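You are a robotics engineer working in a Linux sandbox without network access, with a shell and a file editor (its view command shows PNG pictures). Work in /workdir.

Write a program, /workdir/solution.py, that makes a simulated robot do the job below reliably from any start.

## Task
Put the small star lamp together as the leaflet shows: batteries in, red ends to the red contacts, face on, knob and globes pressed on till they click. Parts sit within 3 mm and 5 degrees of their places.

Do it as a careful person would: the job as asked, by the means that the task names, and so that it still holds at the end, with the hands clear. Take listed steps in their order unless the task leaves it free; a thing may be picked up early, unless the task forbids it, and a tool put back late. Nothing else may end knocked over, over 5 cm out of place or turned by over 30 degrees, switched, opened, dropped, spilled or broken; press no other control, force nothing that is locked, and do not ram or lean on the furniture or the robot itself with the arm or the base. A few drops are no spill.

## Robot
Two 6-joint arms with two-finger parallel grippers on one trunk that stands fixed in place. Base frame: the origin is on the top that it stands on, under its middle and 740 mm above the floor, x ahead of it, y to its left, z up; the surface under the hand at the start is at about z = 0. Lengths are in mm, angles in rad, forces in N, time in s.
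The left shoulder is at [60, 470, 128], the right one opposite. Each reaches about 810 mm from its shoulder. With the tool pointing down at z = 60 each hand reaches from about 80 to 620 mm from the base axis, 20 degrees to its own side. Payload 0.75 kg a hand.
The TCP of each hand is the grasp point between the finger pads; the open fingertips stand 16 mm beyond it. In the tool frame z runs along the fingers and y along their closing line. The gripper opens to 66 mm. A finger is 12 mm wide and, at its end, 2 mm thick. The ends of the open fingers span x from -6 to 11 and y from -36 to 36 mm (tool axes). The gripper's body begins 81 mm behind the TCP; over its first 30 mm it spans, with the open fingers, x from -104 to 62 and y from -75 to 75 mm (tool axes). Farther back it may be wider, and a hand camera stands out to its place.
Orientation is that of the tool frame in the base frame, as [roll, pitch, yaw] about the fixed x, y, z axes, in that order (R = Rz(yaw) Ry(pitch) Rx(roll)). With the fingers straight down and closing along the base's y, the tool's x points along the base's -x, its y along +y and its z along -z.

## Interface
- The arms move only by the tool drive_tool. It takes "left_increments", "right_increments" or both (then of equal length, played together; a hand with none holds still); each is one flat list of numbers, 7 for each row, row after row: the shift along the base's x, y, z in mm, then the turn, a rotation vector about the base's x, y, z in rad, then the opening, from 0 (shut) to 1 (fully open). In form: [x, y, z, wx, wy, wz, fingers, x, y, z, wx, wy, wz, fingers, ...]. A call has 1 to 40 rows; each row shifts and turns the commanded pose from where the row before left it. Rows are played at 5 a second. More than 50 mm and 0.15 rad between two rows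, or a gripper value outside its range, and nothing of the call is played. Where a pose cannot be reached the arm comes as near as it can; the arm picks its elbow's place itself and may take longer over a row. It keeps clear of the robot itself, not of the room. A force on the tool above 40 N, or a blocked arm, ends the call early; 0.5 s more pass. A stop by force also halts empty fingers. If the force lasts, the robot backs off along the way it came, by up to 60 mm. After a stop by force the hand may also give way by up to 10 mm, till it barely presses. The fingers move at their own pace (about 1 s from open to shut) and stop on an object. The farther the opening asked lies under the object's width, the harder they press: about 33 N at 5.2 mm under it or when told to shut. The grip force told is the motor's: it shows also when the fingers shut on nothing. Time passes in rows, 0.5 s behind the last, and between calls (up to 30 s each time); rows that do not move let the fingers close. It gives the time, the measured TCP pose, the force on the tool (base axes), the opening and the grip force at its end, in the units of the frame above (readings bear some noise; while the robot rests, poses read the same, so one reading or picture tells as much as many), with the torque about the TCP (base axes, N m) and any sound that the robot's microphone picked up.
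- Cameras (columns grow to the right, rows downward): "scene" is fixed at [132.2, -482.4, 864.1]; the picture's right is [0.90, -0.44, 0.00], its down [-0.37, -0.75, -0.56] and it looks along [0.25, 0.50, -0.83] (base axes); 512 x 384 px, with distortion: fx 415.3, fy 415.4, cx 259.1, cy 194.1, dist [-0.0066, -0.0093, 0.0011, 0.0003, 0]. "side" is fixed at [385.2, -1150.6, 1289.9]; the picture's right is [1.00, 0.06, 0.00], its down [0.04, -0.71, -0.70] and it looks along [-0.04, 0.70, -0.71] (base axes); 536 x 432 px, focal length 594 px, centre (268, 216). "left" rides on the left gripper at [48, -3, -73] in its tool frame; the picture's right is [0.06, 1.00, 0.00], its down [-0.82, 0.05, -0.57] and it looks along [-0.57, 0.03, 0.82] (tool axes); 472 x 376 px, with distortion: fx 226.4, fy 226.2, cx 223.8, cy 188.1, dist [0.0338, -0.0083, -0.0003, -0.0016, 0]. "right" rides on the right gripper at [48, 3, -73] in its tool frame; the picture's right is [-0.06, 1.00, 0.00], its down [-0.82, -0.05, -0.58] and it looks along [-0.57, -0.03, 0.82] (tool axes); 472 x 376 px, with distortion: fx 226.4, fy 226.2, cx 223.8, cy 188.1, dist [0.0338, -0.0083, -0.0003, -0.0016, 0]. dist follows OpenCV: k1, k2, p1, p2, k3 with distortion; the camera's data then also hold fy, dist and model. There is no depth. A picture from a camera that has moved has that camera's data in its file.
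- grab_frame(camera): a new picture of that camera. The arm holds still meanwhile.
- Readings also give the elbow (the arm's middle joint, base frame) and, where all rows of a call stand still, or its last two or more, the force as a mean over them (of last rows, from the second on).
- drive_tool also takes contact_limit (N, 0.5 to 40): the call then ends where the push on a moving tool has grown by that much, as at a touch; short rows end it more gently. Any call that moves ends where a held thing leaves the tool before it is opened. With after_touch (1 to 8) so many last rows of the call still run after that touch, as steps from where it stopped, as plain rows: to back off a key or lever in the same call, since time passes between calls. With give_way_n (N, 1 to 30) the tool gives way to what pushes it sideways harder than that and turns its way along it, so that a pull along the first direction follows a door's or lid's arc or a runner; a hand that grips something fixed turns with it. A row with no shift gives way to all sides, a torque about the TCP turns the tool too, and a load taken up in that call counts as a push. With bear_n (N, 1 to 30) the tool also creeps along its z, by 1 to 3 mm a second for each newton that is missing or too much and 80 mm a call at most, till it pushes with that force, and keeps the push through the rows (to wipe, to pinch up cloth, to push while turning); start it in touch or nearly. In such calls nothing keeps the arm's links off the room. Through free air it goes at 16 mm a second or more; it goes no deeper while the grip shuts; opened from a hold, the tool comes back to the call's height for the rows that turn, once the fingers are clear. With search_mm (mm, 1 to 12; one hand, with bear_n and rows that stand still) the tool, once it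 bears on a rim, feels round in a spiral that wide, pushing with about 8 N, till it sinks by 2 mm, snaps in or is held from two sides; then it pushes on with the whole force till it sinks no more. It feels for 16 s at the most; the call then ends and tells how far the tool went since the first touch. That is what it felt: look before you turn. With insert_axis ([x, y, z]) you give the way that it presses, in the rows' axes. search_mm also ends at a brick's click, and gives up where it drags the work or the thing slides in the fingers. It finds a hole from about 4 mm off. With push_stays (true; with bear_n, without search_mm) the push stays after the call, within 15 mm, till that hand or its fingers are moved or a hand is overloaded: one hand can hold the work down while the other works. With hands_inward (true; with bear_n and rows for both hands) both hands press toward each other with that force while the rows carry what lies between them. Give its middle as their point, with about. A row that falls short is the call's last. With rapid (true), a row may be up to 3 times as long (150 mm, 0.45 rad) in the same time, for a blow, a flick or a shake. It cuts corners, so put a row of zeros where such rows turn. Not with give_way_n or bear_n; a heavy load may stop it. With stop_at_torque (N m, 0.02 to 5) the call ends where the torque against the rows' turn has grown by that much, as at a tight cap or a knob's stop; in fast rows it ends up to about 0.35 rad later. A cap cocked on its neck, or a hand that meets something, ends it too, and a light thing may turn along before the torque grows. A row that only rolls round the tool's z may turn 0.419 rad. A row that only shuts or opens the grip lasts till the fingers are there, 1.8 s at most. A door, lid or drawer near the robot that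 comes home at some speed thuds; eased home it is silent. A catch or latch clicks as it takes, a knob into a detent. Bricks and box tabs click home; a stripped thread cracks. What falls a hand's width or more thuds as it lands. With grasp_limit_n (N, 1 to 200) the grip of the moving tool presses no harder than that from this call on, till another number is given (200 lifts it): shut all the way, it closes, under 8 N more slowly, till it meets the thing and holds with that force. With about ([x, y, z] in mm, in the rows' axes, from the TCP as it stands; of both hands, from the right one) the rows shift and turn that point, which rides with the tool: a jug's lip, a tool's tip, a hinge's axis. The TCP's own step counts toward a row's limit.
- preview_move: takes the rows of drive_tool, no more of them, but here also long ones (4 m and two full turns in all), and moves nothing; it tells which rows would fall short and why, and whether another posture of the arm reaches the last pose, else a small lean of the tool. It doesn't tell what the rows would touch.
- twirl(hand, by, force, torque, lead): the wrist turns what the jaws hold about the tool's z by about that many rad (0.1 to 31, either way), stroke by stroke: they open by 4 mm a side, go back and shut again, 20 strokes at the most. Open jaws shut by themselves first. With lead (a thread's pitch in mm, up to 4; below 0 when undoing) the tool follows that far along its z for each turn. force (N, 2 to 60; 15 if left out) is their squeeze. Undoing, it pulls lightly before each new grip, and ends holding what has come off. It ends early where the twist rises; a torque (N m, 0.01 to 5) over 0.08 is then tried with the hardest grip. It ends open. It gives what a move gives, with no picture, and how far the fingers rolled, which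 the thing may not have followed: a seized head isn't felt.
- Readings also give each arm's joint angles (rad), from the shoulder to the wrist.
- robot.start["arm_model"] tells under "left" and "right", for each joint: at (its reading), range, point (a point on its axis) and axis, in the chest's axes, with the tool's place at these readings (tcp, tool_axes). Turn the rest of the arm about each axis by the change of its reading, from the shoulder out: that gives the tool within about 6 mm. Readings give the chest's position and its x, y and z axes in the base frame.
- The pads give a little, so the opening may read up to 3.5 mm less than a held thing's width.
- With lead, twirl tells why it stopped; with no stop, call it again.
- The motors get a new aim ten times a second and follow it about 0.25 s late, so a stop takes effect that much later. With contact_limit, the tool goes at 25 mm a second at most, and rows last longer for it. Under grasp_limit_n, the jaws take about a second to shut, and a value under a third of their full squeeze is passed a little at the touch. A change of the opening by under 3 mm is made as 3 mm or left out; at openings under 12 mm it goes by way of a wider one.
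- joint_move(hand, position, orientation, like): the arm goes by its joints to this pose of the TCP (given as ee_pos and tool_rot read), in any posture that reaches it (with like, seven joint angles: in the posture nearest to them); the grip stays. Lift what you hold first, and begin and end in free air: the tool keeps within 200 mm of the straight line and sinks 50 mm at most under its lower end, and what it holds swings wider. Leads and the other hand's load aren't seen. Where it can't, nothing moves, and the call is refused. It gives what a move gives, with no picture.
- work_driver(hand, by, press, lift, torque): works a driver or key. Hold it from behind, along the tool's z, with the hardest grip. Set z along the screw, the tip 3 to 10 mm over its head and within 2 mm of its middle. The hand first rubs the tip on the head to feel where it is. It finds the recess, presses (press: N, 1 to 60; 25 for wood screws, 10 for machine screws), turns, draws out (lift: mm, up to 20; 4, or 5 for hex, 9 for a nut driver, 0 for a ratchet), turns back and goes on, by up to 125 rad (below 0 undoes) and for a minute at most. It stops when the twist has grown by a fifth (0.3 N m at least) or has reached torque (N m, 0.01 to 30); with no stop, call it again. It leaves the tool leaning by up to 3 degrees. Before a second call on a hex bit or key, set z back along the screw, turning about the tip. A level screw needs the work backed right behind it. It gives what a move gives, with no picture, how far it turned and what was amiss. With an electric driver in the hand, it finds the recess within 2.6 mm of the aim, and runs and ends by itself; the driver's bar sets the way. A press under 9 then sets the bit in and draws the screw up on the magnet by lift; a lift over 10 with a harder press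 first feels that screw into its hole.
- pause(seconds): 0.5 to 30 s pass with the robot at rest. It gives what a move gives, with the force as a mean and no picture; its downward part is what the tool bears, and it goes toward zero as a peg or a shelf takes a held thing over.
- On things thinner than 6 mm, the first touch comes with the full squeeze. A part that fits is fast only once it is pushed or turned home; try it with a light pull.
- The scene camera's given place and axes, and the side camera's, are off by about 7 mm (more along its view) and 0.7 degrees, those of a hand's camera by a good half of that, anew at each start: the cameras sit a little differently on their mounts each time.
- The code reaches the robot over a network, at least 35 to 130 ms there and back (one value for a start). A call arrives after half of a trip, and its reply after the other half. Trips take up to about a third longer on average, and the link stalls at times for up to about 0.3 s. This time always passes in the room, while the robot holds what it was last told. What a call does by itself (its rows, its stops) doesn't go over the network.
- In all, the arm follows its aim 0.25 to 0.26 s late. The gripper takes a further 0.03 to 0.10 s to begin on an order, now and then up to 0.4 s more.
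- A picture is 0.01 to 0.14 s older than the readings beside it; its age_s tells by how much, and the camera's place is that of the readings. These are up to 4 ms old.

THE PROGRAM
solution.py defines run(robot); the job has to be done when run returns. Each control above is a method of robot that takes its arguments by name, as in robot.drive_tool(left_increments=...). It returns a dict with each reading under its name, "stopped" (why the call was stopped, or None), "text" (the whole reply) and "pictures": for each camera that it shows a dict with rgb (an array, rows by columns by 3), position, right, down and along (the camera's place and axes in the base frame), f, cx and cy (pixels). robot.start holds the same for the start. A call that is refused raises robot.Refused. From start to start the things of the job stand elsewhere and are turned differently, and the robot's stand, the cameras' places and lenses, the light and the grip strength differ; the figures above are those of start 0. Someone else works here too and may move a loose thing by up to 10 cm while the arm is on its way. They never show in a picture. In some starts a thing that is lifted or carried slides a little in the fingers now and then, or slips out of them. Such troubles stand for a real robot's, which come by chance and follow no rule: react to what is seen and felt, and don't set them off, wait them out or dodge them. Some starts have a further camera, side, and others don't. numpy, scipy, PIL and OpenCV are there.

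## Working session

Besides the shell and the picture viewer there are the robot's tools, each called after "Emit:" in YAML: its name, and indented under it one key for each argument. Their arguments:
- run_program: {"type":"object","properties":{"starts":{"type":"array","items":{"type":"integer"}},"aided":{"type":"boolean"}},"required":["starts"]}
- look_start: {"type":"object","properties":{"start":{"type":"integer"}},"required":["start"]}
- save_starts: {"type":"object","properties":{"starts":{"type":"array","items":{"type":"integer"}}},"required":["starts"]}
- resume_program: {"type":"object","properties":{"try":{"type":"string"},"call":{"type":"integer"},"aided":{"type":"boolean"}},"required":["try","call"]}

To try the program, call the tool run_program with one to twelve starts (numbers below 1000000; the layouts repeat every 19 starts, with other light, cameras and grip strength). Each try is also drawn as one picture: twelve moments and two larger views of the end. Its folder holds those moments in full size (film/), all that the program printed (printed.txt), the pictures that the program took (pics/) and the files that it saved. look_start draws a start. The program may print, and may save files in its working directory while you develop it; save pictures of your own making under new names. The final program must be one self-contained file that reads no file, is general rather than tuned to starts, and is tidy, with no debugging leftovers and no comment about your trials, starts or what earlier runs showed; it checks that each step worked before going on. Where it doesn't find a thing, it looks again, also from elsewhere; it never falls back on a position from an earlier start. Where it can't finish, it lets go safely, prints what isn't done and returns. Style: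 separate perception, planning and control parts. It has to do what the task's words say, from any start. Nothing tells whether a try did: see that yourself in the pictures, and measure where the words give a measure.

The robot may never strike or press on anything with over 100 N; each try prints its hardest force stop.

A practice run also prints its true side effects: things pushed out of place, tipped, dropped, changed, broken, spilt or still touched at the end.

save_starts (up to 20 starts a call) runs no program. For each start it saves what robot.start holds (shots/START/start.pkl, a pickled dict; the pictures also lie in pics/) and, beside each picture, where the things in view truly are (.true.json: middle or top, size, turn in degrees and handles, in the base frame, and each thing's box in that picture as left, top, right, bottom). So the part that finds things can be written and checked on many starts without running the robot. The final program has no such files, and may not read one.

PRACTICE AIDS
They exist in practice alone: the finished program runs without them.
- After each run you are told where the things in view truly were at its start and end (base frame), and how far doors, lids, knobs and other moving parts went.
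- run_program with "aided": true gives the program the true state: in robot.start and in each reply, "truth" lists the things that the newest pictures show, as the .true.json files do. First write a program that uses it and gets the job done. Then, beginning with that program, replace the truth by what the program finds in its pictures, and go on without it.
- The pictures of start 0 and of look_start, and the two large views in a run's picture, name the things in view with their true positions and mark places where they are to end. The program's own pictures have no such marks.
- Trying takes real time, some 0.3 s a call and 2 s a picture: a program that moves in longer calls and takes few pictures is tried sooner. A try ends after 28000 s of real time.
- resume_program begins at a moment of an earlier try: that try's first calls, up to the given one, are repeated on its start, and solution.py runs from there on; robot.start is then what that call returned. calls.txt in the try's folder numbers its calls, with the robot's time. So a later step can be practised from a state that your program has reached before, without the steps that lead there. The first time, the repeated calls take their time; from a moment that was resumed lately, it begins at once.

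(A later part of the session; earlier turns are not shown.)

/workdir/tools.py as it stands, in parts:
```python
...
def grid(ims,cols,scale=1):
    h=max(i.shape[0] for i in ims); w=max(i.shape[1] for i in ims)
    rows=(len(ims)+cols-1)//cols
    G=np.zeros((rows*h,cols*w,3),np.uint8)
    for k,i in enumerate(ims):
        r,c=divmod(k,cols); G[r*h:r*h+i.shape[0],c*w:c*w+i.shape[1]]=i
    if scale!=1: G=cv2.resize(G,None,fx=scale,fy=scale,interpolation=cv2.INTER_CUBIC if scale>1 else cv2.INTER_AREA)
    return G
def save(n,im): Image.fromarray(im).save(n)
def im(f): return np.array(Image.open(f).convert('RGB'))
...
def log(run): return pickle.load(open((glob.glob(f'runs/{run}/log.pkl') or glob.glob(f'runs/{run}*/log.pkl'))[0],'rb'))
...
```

```bash
cd /workdir && cat runs/012_start0/solution.py; echo ------; cat runs/011_start0/solution.py; echo -----; cat runs/010_start0/solution.py
```

```text
import sys; sys.path.insert(0,'/workdir')
from stage import *
def run(robot):
    robot=Rec(robot)
    try: main(robot)
    finally: robot.dump()
def lamp_shape(eye):
    f=face_shape(eye-30*Z); return joined((f[0]+30*Z,f[1]),post_edges(eye,POSTS,51))
def lying(p,cap): return Pose(np.array([p[0],p[1],13.8]),spin(2,cap)@spin(1,-GLOBE_TILT))
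def main(robot):
    st=restore(robot,'/workdir/runs/011_start0/knob.pkl'); arms,case,TH,fix=st['arms'],st['case'],st['TH'],st['fix']
    a=arms['right']; gl=[t for t in TH if t['name']=='lamp globe']
    for t,post in zip([t for t in gl if t['centre'][0] in(282,364)],(4,0)):
        cap=t['yaw']*DEG+np.pi/2; g=lying(fix(t['centre'])-3.4*heading(cap),cap)
        A,B=-27*DEG,48*DEG
        G=grip_pose(g.p,tool_axes(cap+np.pi,A),6); print('slack',a.kin.slack(a.joints_for(G)))
        if a.kin.slack(a.joints_for(G))<0:
            A,B=-12*DEG,52*DEG; G=grip_pose(g.p,tool_axes(cap+np.pi,A),6); print('slack',a.kin.slack(a.joints_for(G)))
        back=-G.R[:,2]; a.swing(G.shifted(120*back)); p1=a.look(); a.slide(G.shifted(45*back)); p2=a.look()
        f=align([p1,p2],globe_shape,g,[3,3,3,.15,.03,1e-3],(8,5)); print('globe',f.pose.p-g.p,round(f.share,2)); g=lying(f.pose.p,bearing(-f.pose.R[:,2]))
        G=grip_pose(g.p,tool_axes(bearing(g.R[:,2]),A),6); a.set_fingers(44); a.slide(G.shifted(14*back)); a.slide(G); a.settle(G,along=.7); say('at',a,G); a.look()
        a.set_fingers(0,grasp_limit_n=15); say('shut',a,G); held=a.pose.inv()@g; a.look()
        a.slide(G.shifted(90*Z)); p=a.look(); f=align([p],globe_shape,a.pose@held,[2,2,2,.1,.1,1e-3],(10,5)); h2=a.pose.inv()@f.pose; print('held',held.p,h2.p,rotvec(held.R.T@h2.R)/DEG,round(f.share,2),a.width); held=h2
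        spot=np.array([200,-140,20.7]); R=tool_axes(75*DEG,B); T=Pose(spot-R@held.p,R); print('tilt',np.arccos((T@held).R[2,2])/DEG,a.kin.slack(a.joints_for(T)))
        a.swing(T.shifted(110*Z)); a.look(); a.slide(T.shifted(12*Z)); a.slide(T.shifted(1.5*Z)); a.settle(T.shifted(1*Z),3,.7); say('set',a,T); a.look()
        a.set_fingers(44); say('open',a,T); a.look(); a.slide(T.shifted(-45*R[:,2])); a.look(); print(now(robot,'lamp globe')); a.slide(a.pose.shifted(70*Z))
        u=level_pose(*spot[:2],0,CAP_END); yaw=60*DEG; G=grip_pose(u.p,tool_axes(yaw),6); over(a,G); p1=a.look(); a.slide(G.shifted(40*Z)); p2=a.look()
        f=align([p1,p2],globe_shape,u,[4,4,.5,1e-3,1e-3,1e-3],(14,8,5)); print('upright',f.pose.p-u.p,round(f.share,2)); u=f.pose
        G=grip_pose(u.p,tool_axes(yaw),6); a.slide(G.shifted(14*Z)); a.slide(G); a.settle(G,along=.7); say('at',a,G); a.look()
        a.set_fingers(0,grasp_limit_n=200); say('shut',a,G); held=a.pose.inv()@u; a.look()
        a.slide(G.shifted(90*Z)); p=a.look(); f=align([p],globe_shape,a.pose@held,[2,2,1,.1,.1,1e-3],(10,5)); h2=a.pose.inv()@f.pose; print('held',held.p,h2.p,rotvec(held.R.T@h2.R)/DEG,round(f.share,2),a.width); held=h2
        seat=POSTS[post]+(50.2+CAP_END)*Z
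        T=Pose(case(seat)-tool_axes(yaw)@held.p,tool_axes(yaw)); over(a,T,150); p1=a.look(); a.slide(T.shifted(35*Z)); p2=a.look()
        f=align([p1,p2],lamp_shape,case,[3,3,.3,.002,.002,.02],(8,4)); print('lamp',f.pose.p-case.p,round(f.share,2),f.count)
        case=level_pose(*f.pose.p[:2],f.pose.yaw); T=Pose(case(seat)-tool_axes(yaw)@held.p,tool_axes(yaw))
        a.slide(T.shifted(13*Z)); a.settle(T.shifted(12*Z)); say('hover',a,T); a.look()
        for dz in(9,7,5,3): a.slide(T.shifted(dz*Z)); say('down%d'%dz,a,T)
        q=a.q; J=a.kin.jacobian(q); base=a.kin.inverse(a.aim.p,a.aim.R)
        for F in (5,10,15,20,25,30):
            dq=J[:3].T@(-F*Z)/a.STIFFNESS
            a._play([a.kin.forward(base+dq)],3); say('F%d'%F,a,T)
            if 'heard' in a.reply['text']: break
        a.look(); a._play([a.kin.forward(base)],2); say('eased',a,T); a.set_fingers(44); a.slide(T.shifted(60*Z)); a.look(); print(now(robot,'lamp globe')[:3],now(robot,'star lamp case'))
        a.set_fingers(66); over(a,T,150)
    park(a); checkpoint(robot,'globe',arms=arms,case=case,TH=TH,fix=fix)
------
import sys; sys.path.insert(0,'/workdir')
from stage import *
def run(robot):
    robot=Rec(robot)
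    try: main(robot)
    finally: robot.dump()
def lamp_shape(eye):
    f=face_shape(eye-30*Z); return joined((f[0]+30*Z,f[1]),post_edges(eye,POSTS,51))
def main(robot):
    st=restore(robot,'/workdir/runs/010_start0/face.pkl'); arms,case,TH=st['arms'],st['case'],st['TH']
    a=arms['right']; tc=np.array([t for t in TH if t['name']=='star lamp case'][0]['centre'])*[1,1,0]-12*X; fix=case@level_pose(*tc[:2],0).inv()
    t=[t for t in TH if t['name']=='dimmer knob'][0]; k=fix@level_pose(*t['centre'][:2],0,7)
    yaw=0; G=grip_pose(k.p,tool_axes(yaw),3); over(a,G); p1=a.look(); a.slide(G.shifted(45*Z)); p2=a.look()
    f=align([p1,p2],knob_shape,k,[4,4,.7,1e-3,1e-3,1e-3],(12,6)); print('knob',f.pose.p-k.p,round(f.share,2)); k=f.pose
    G=grip_pose(k.p,tool_axes(yaw),3); a.set_fingers(36); a.slide(G.shifted(14*Z)); a.slide(G); a.settle(G,along=.7); say('at',a,G); a.look()
    a.set_fingers(0); say('shut',a,G); held=a.pose.inv()@k; a.look()
    a.slide(G.shifted(60*Z)); p=a.look(); f=align([p],knob_shape,a.pose@held,[2,2,1.5,.03,.03,1e-3],(10,5)); h2=a.pose.inv()@f.pose; print('held',held.p,h2.p,rotvec(held.R.T@h2.R)/DEG,round(f.share,2),a.width); held=h2
    T=Pose(case(SPINDLE+(38.3+7)*Z)-tool_axes(yaw)@held.p,tool_axes(yaw)); over(a,T); p1=a.look(); a.slide(T.shifted(30*Z)); p2=a.look()
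    f=align([p1,p2],lamp_shape,case,[2,2,.5,.002,.002,.01],(4,)); print('lamp',f.pose.p-case.p,round(f.share,2),f.count)
    T=T.shifted((f.pose(SPINDLE)-case(SPINDLE))*[1,1,0])
    a.slide(T.shifted(11*Z)); a.settle(T.shifted(11*Z)); say('hover',a,T); a.look()
    for dz in(8,6,4): a.slide(T.shifted(dz*Z)); say('down%d'%dz,a,T)
    q=a.q; J=a.kin.jacobian(q); base=a.kin.inverse(a.aim.p,a.aim.R)
    for F in (5,10,15,20,25,30):
        dq=J[:3].T@(-F*Z)/a.STIFFNESS
        a._play([a.kin.forward(base+dq)],3); say('F%d'%F,a,T)
        if 'heard' in a.reply['text']: break
    a.look(); a._play([a.kin.forward(base)],2); say('eased',a,T); a.set_fingers(36); a.slide(T.shifted(60*Z)); a.look(); print(now(robot,'dimmer knob'),now(robot,'star lamp case'))
    a.set_fingers(66); over(a,T,150); views=[]
    for t in [t for t in TH if t['name']=='lamp globe']:
        g=fix(t['centre'])
        for y,p,d in((0,0,210),(90,0,200),(-90,0,200)):
            P=viewing(a,g,tool_axes(y*DEG,p*DEG),d)
            if a.kin.slack(a.joints_for(P))>0 and np.hypot(*P(BODY)[:,:2].T).min()>90: a.swing(P); pic=a.look(); views.append((len(robot.log)-1,pic.pose,t))
    park(a); checkpoint(robot,'knob',arms=arms,case=case,TH=TH,views=views,fix=fix)
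-----
import sys; sys.path.insert(0,'/workdir')
from stage import *
def run(robot):
    robot=Rec(robot)
    try: main(robot)
    finally: robot.dump()
def main(robot):
    st=restore(robot,'/workdir/runs/009_start0/bat.pkl'); arms,case,TH=st['arms'],st['case'],st['TH']
    a=arms['left']; tc=np.array([t for t in TH if t['name']=='star lamp case'][0]['centre'])*[1,1,0]-12*X; fix=case@level_pose(*tc[:2],0).inv()
    t=[t for t in TH if t['name']=='star face plate'][0]; yaw=t['yaw']*DEG+np.pi/2
    face=fix@level_pose(*(np.array(t['centre'])-12.6*heading(yaw))[:2],yaw)
    # tool yaw on the plate
    rel=max(np.arange(-180,180,18)*DEG,key=lambda r:min(a.kin.slack(a.joints_for(Pose(P.p+dz*Z,tool_axes(P.yaw+r)))) -.02*abs(a.joints_for(Pose(P.p+dz*Z,tool_axes(P.yaw+r)))[5]) for P in(face,case) for dz in(20,120)))
    print('rel',rel/DEG)
    # look at the case from the placing posture
    a.swing(grip_pose(case.p+150*Z,tool_axes(case.yaw+rel),0)); p1=a.look(); a.slide(grip_pose(case.p+90*Z,tool_axes(case.yaw+rel),0)); p2=a.look()
    f=align([p1,p2],case_shape,case,[2,2,.3,.002,.002,.01],(4,)); print('case',f.pose.p-case.p,(f.pose.yaw-case.yaw)/DEG,round(f.share,2),f.count); case=f.pose
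    G=grip_pose(face.p+10.5*Z,tool_axes(face.yaw+rel),0); over(a,G,150); p1=a.look(); a.slide(G.shifted(60*Z)); p2=a.look()
    f=align([p1,p2],face_shape,face,[4,4,.5,.002,.002,.04],(10,5)); print('face',f.pose.p-face.p,(f.pose.yaw-face.yaw)/DEG,round(f.share,2),f.count); face=f.pose
    G=grip_pose(face.p+10.5*Z,tool_axes(face.yaw+rel),0); a.set_fingers(40); a.slide(G.shifted(14*Z)); a.slide(G); a.settle(G,along=.7); say('at',a,G); a.look()
    a.set_fingers(0); say('shut',a,G); held=a.pose.inv()@face; a.look()
    a.slide(G.shifted(90*Z)); p=a.look(); say('up',a,G); f=align([p],face_shape,a.pose@held,[2,2,2,.05,.05,.04],(10,5)); h2=a.pose.inv()@f.pose; print('held',held.p,h2.p,rotvec(held.R.T@h2.R)/DEG,round(f.share,2),f.count,a.width); held=h2
    S=case.shifted(30*Z); T=S@held.inv(); a.swing(T.shifted(70*Z)); p=a.look()
    f=align([p],face_shape,a.pose@held,[2,2,2,.05,.05,.04],(10,5)); h2=a.pose.inv()@f.pose; print('held',held.p,h2.p,rotvec(held.R.T@h2.R)/DEG,round(f.share,2),f.count,a.width); held=h2
    T=S@held.inv(); a.slide(T.shifted(45*Z)); a.slide(T.shifted(33*Z)); a.settle(T.shifted(33*Z)); say('hover',a,T); print(T.step_to(a.pose)[3:]/DEG); a.look()
    checkpoint(robot,'hover',arms=arms,case=case,TH=TH,T=T,held=held)
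    for dz in(27,22,15,8,3,0,-3,-6): a.slide(T.shifted(dz*Z)); say('down%d'%dz,a,T)
    a.look(); print(now(robot,'star face plate'),now(robot,'star lamp case'))
    a.set_fingers(40); say('open',a,T); a.slide(T.shifted(50*Z)); a.look(); print(now(robot,'star face plate'))
    a.set_fingers(66); over(a,T,170); a.look()
    for P in calibration_views(a,case,4): a.swing(P); a.look()
    park(a); checkpoint(robot,'face',arms=arms,case=case,TH=TH)
```

```bash
cd /workdir && cat runs/009_start0/solution.py; cut -c1-200 runs/009_start0/printed.txt | head -40; cut -c1-200 runs/010_start0/printed.txt | head -30; python3 - <<'E'
from tools import *
L=log('012_start0')
print(L[5][2]['text']); print({k:(v if k not in('pictures','text','truth') else '') for k,v in L[5][2].items()})
E
```

```text
import sys; sys.path.insert(0,'/workdir')
from stage import *
def run(robot):
    robot=Rec(robot)
    try: main(robot)
    finally: robot.dump()
def main(robot):
    st=restore(robot,'/workdir/runs/008_start0/bat.pkl'); arms,case,TH=st['arms'],st['case'],st['TH']
    a=arms['right']
    for seat,yaw in zip(HOLDERS,(np.pi,0)):
        top=case(seat+7*Z); T=grip_pose(top,tool_axes(case.yaw+yaw),0)
        a.set_fingers(24); over(a,T); a.slide(T.shifted(30*Z)); a.slide(T.shifted(13*Z)); a.settle(T.shifted(13*Z)); say('hover',a,T); a.look()
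        a.slide(T.shifted(7*Z)); say('touch',a,T)
        q=a.q; J=a.kin.jacobian(q); base=a.kin.inverse(a.aim.p,a.aim.R)
        for F in (5,10,15,20,25,30):
            dq=J[:3].T@(-F*Z)/a.STIFFNESS
            a._play([a.kin.forward(base+dq)],3); say('F%d'%F,a,T)
            if T.step_to(a.pose)[2]<1.5 and F>=15: break
        a.look(); a._play([a.kin.forward(base)],1); a.slide(T.shifted(60*Z)); a.look(); print(now(robot,'battery'),now(robot,'star lamp case'))
        over(a,T)
    a.set_fingers(66); park(a); checkpoint(robot,'bat',arms=arms,case=case,TH=TH)
4 hover [ 0.2 -0.1 13.2] F [0.  1.  2.1] w 24.0 0.2 []
6 touch [ 0.1 -0.5  7.5] F [0.3 0.6 2. ] w 24.0 0.0 []
7 F5 [-1.1 -1.8  4.8] F [1.9 2.8 7. ] w 24.0 0.1 []
8 F10 [-3.  -1.7  1.6] F [1.6 3.7 7.8] w 24.0 0.1 []
9 F15 [-3.4 -1.9 -0.3] F [ 0.  -0.6 10.1] w 24.2 1.0 ['heard: snap']
[([282.0, -31.0, 17.0], -91.0, 24), ([323.0, -31.0, 24.0], -90.0, 1)] [([315.0, -31.0, 29.0], -90.0, 0)]
19 hover [-0.2 -0.5 12.9] F [0.7 1.  1.6] w 24.0 0.1 []
21 touch [ 0.8 -0.1  6.2] F [ 0.1 -0.2  1.6] w 24.0 0.1 []
22 F5 [ 0.5 -0.1  4.8] F [2.6 2.7 6.7] w 24.0 0.0 []
23 F10 [-1.6 -0.   2.2] F [1.7 1.9 8. ] w 24.0 0.0 []
24 F15 [-2.7 -0.1 -0.4] F [ 2.   2.4 11.2] w 24.0 0.1 ['heard: snap']
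[([282.0, -31.0, 17.0], -91.0, 24), ([324.0, -31.0, 17.0], -91.0, 34)] [([315.0, -31.0, 29.0], -90.0, 0)]
checkpoint bat 33
rel -72.0
case [ 0.1 -1.3  0. ] -0.05765181434684895 0.82 445
face [-0.  -1.  -0.7] -0.010435332250132892 0.82 357
17 at [-0.2  0.1  0.6] F [ 3.7 -3.2 -1.9] w 40.0 0.0 []
19 shut [-0.7  0.3  0.6] F [ 4.1 -3.8 -0.4] w 22.4 32.6 []
22 up [ 0.1  1.  88.2] F [-0.2  0.  -5.2] w 22.4 32.8 []
held [ 2.8  0.2 27.5] [ 2.8 -0.3 27.2] [-0.  -0.3  0.1] 0.79 117 22.4
held [ 2.8 -0.3 27.2] [ 3.  -0.3 27.1] [ 0.   0.2 -0.1] 0.79 117 22.4
29 hover [ 0.1 -0.3 31.5] F [ 4.7 -8.2 -2. ] w 22.4 33.1 []
[0.1 0.2 0. ]
checkpoint hover 30
31 down27 [ 1.8 -0.2 27.8] F [  6.1 -11.   -1.5] w 22.4 33.1 []
32 down22 [-0.7 -0.6 21.2] F [  6.4 -12.2  -0.9] w 22.4 32.7 []
33 down15 [-0.9  0.2 15.3] F [ 0.9 -2.7  0.6] w 22.4 33.7 []
34 down8 [-0.7  1.   6.9] F [ 0.2 -1.8  0.2] w 22.4 32.9 []
35 down3 [0.4 0.1 4.4] F [-0.7 -0.3  0.1] w 22.4 33.1 []
36 down0 [-0.3  1.  -0.5] F [-2.6  5.4 -0.1] w 22.4 33.0 []
37 down-3 [ 0.6 -0.6 -0.3] F [-2.   3.7  5.9] w 22.4 33.4 []
38 down-6 [ 0.6 -0.5 -0.3] F [ 4.1 -8.   3.4] w 22.4 33.8 []
[([317.0, -31.0, 40.0], -90.0, 0)] [([315.0, -31.0, 29.0], -90.0, 0)]
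40 open [ 0.8 -0.9 -2.2] F [ 5.  -9.4  0.6] w 40.4 0.1 []
[([317.0, -31.0, 40.0], -90.0, 0)]
checkpoint face 56
time_s: 448.0
left_ee_pos: [328.2, 423.5, 232.3]
left_tool_rot: [-3.088, -0.002, -3.131]
left_force: [-0.3, -0.3, 0.5]
left_mean force: [-0.05, -0.25, 0.06]
left_moment: [-0.01, -0.02, -0.05]
left_gripper_width: 66.0
left_gripper_force: 0.0
left_joint angles: [0.131, -0.291, 0.0, 1.864, 0.054, 1.564, 0.14]
left_elbow: [30.9, 474.2, 432.8]
right_ee_pos: [294.9, -220.8, 60.6]
right_tool_rot: [-3.122, -0.478, 2.182]
right_force: [0.7, -0.1, 2.4]
right_mean force: [0.59, -0.22, 1.82]
right_moment: [0.0, -0.01, -0.06]
right_gripper_width: 43.8
right_gripper_force: 0.0
right_joint angles: [0.545, 0.134, 0.0, 2.077, 0.555, 1.058, 1.19]
right_elbow: [145.0, -418.9, 417.0]
right joints allow a turn about the tool's z of: [1.745, -4.189]
chest position: [-0.0, -0.1, 128.0]
chest axes: [[1.0, 0.0, 0.0], [0.0, 1.0, 0.0], [0.0, 0.0, 1.0]]
{'stopped': None, 'text': '', 'time_s': 448.0, 'left_ee_pos': [328.2, 423.5, 232.3], 'left_tool_rot': [-3.088, -0.002, -3.131], 'left_force': [-0.3, -0.3, 0.5], 'left_mean force': [-0.05, -0.25, 0.06], 'left_moment': [-0.01, -0.02, -0.05], 'left_gripper_width': 66.0, 'left_gripper_force': 0.0, 'left_joint angles': [0.131, -0.291, 0.0, 1.864, 0.054, 1.564, 0.14], 'left_elbow': [30.9, 474.2, 432.8], 'right_ee_pos': [294.9, -220.8, 60.6], 'right_tool_rot': [-3.122, -0.478, 2.182], 'right_force': [0.7, -0.1, 2.4], 'right_mean force': [0.59, -0.22, 1.82], 'right_moment': [0.0, -0.01, -0.06], 'right_gripper_width': 43.8, 'right_gripper_force': 0.0, 'right_joint angles': [0.545, 0.134, 0.0, 2.077, 0.555, 1.058, 1.19], 'right_elbow': [145.0, -418.9, 417.0], "right joints allow a turn about the tool's z of": [1.745, -4.189], 'chest position': [-0.0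, -0.1, 128.0], 'chest axes': [[1.0, 0.0, 0.0], [0.0, 1.0, 0.0], [0.0, 0.0, 1.0]], 'truth': '', 'pictures': ''}
```

```bash
cd /workdir && cat runs/008_start0/solution.py; cut -c1-200 runs/008_start0/printed.txt | head -50; ls runs/008_start0/film runs/008_start0/pics | head -30
```

```text
import sys; sys.path.insert(0,'/workdir')
from stage import *
def run(robot):
    robot=Rec(robot)
    try: main(robot)
    finally: robot.dump()
def main(robot):
    arms,case=calibrate(robot); TH=truths(robot); checkpoint(robot,'cal',arms=arms,case=case,TH=TH)
    a=arms['right']; tc=np.array([t for t in TH if t['name']=='star lamp case'][0]['centre'])*[1,1,0]-12*X; fix=case@level_pose(*tc[:2],0).inv()
    for t,seat in zip([t for t in TH if t['name']=='battery'],HOLDERS):
        b=fix@level_pose(*t['centre'][:2],t['yaw']*DEG,7)
        yaw=best_yaw(a,b.p,[b.yaw+np.pi/2,b.yaw-np.pi/2]); G=grip_pose(b.p,tool_axes(yaw),1); over(a,G); p1=a.look()
        a.slide(G.shifted(45*Z)); p2=a.look()
        fs=[align([p1,p2],battery_shape,b@level_pose(0,0,k*np.pi),[4,4,.7,1e-3,.01,.1],(12,6)) for k in(0,1)]
        red=lambda f:(lambda c:c[0]-c[2])(colour_at(p2,f.pose(np.array([[19,0,7.]])))); f=max(fs,key=red); print('battery',round(f.share,2),f.pose.p-b.p,round(wrap(f.pose.yaw-b.yaw)/DEG,1)); b=f.pose
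        G=grip_pose(b.p,tool_axes(yaw+wrap(b.yaw+np.pi/2-yaw,np.pi)),1); a.slide(G.shifted(10*Z)); a.slide(G); a.settle(G,along=.7); say('at',a,G); a.look()
        a.set_fingers(0); say('shut',a,G); held=a.pose.inv()@b; a.look()
        a.slide(G.shifted(40*Z)); p=a.look(); f=align([p],battery_shape,a.pose@held,[3,2,1.5,1e-3,.05,.08],(10,5)); h2=a.pose.inv()@f.pose; print('held',held.p,h2.p,rotvec(held.R.T@h2.R)/DEG,round(f.share,2),a.width); held=h2
        S=case@level_pose(*seat[:2],-np.pi/2,seat[2]); T=S@held.inv(); over(a,T); p=a.look()
        f=align([p],case_shape,case,[2,2,.3,.002,.002,.01],(4,)); print('case',f.pose.p-case.p,round(f.share,2),f.count)
        a.slide(T.shifted(25*Z)); a.slide(T.shifted(14*Z)); a.settle(T.shifted(14*Z)); say('hover',a,T); a.look()
        for dz in(10,7,5): a.slide(T.shifted(dz*Z)); say('down',a,T)
        a.look(); a.set_fingers(60); say('open',a,T); a.slide(T.shifted(50*Z)); a.look(); print(now(robot,'battery'))
        a.set_fingers(66); over(a,T)
    park(a); checkpoint(robot,'bat',arms=arms,case=case,TH=TH)
right [82, 91, 87, 88, 85, 83, 84, 86, 81] 98 [ 0.   0.1 -0.7] miss 1.4 [310.3 -28.4   0. ] 0.2
left [82, 80, 91, 86, 84, 84, 81, 90, 84] 96 [ 0.3  0.1 -0.5] miss 1.3 [308.4 -26.5   0. ] 0.5
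checkpoint cal 42
battery 0.71 [-0.9  1.4  0.1] -0.3
53 at [1.  0.9 0. ] F [-1.   0.1 -3.1] w 66.0 0.0 []
55 shut [2.6 1.5 1.3] F [-0.1  1.  -0.5] w 48.8 32.9 []
held [ 6.6  0.1 16.6] [ 5.9  0.9 16.7] [-0.   0.2  0.4] 0.89 48.8
case [-0.2 -0.4 -0.1] 0.8 210
64 hover [-0.   0.  13.9] F [-3.  -7.  -0.3] w 48.8 33.5 []
66 down [-1.2  0.6 10.5] F [-0.2 -0.6  1.4] w 48.8 33.3 []
67 down [0.6 1.3 7.9] F [0.3 1.  1.6] w 48.8 33.0 []
68 down [-0.3 -0.1  5.2] F [-0.6 -0.2  3. ] w 48.8 33.1 []
70 open [ 0.  -1.4  4.8] F [-1.6 -3.   4.1] w 59.6 0.2 []
[([282.0, -30.0, 23.0], -91.0, 0), ([467.0, -183.0, 7.0], -55.0, 0)]
battery 0.67 [-0.6  0.2 -0. ] 0.1
86 at [-0.3 -0.3 -0.3] F [-5.2 -3.9  0.5] w 65.8 0.0 []
88 shut [-0.2 -0.9 -0.5] F [-5.6 -4.   0.2] w 48.8 32.9 []
held [ 2.7  0.6 14.9] [ 2.6  0.7 15.8] [-0.  -0.5 -0.3] 1.0 48.8
case [-0.5 -0.5  0. ] 0.82 219
96 hover [ 0.5  0.3 13.4] F [1.1 0.9 1.6] w 48.8 33.0 []
98 down [-1.7 -0.3  9.5] F [-0.1 -0.5  1.3] w 48.8 33.0 []
99 down [ 0.3 -0.3  5.8] F [1.2 1.7 1.8] w 48.8 32.9 []
100 down [-1.3  0.6  6.5] F [-2.8 -4.5  0.7] w 48.8 33.1 []
102 open [-1.1  1.   6.8] F [-4.4 -5.7  0.2] w 59.8 0.0 []
[([282.0, -31.0, 23.0], -91.0, 0), ([323.0, -31.0, 24.0], -90.0, 1)]
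checkpoint bat 109
runs/008_start0/film:
00_0s.png
01_14s.png
02_32s.png
03_47s.png
04_60s.png
05_79s.png
06_109s.png
07_123s.png
08_138s.png
09_154s.png
10_171s.png
11_187s.png

runs/008_start0/pics:
000_left.json
000_left.png
000_right.json
000_right.png
000_scene.json
000_scene.png
000_side.json
000_side.png
003_right.json
003_right.png
007_right.json
007_right.png
009_right.json
009_right.png
012_right.json
```

```bash
cd /workdir && python3 - <<'E'
from tools import *
import glob
ims=[]
for s in (12,5,13,16,8,18):
    f=glob.glob(f'shots/{s}/pics/*side.png')[0]; ims.append(im(f))
save('v/a.png',grid(ims,3))
E
```

```text
(no output)
```

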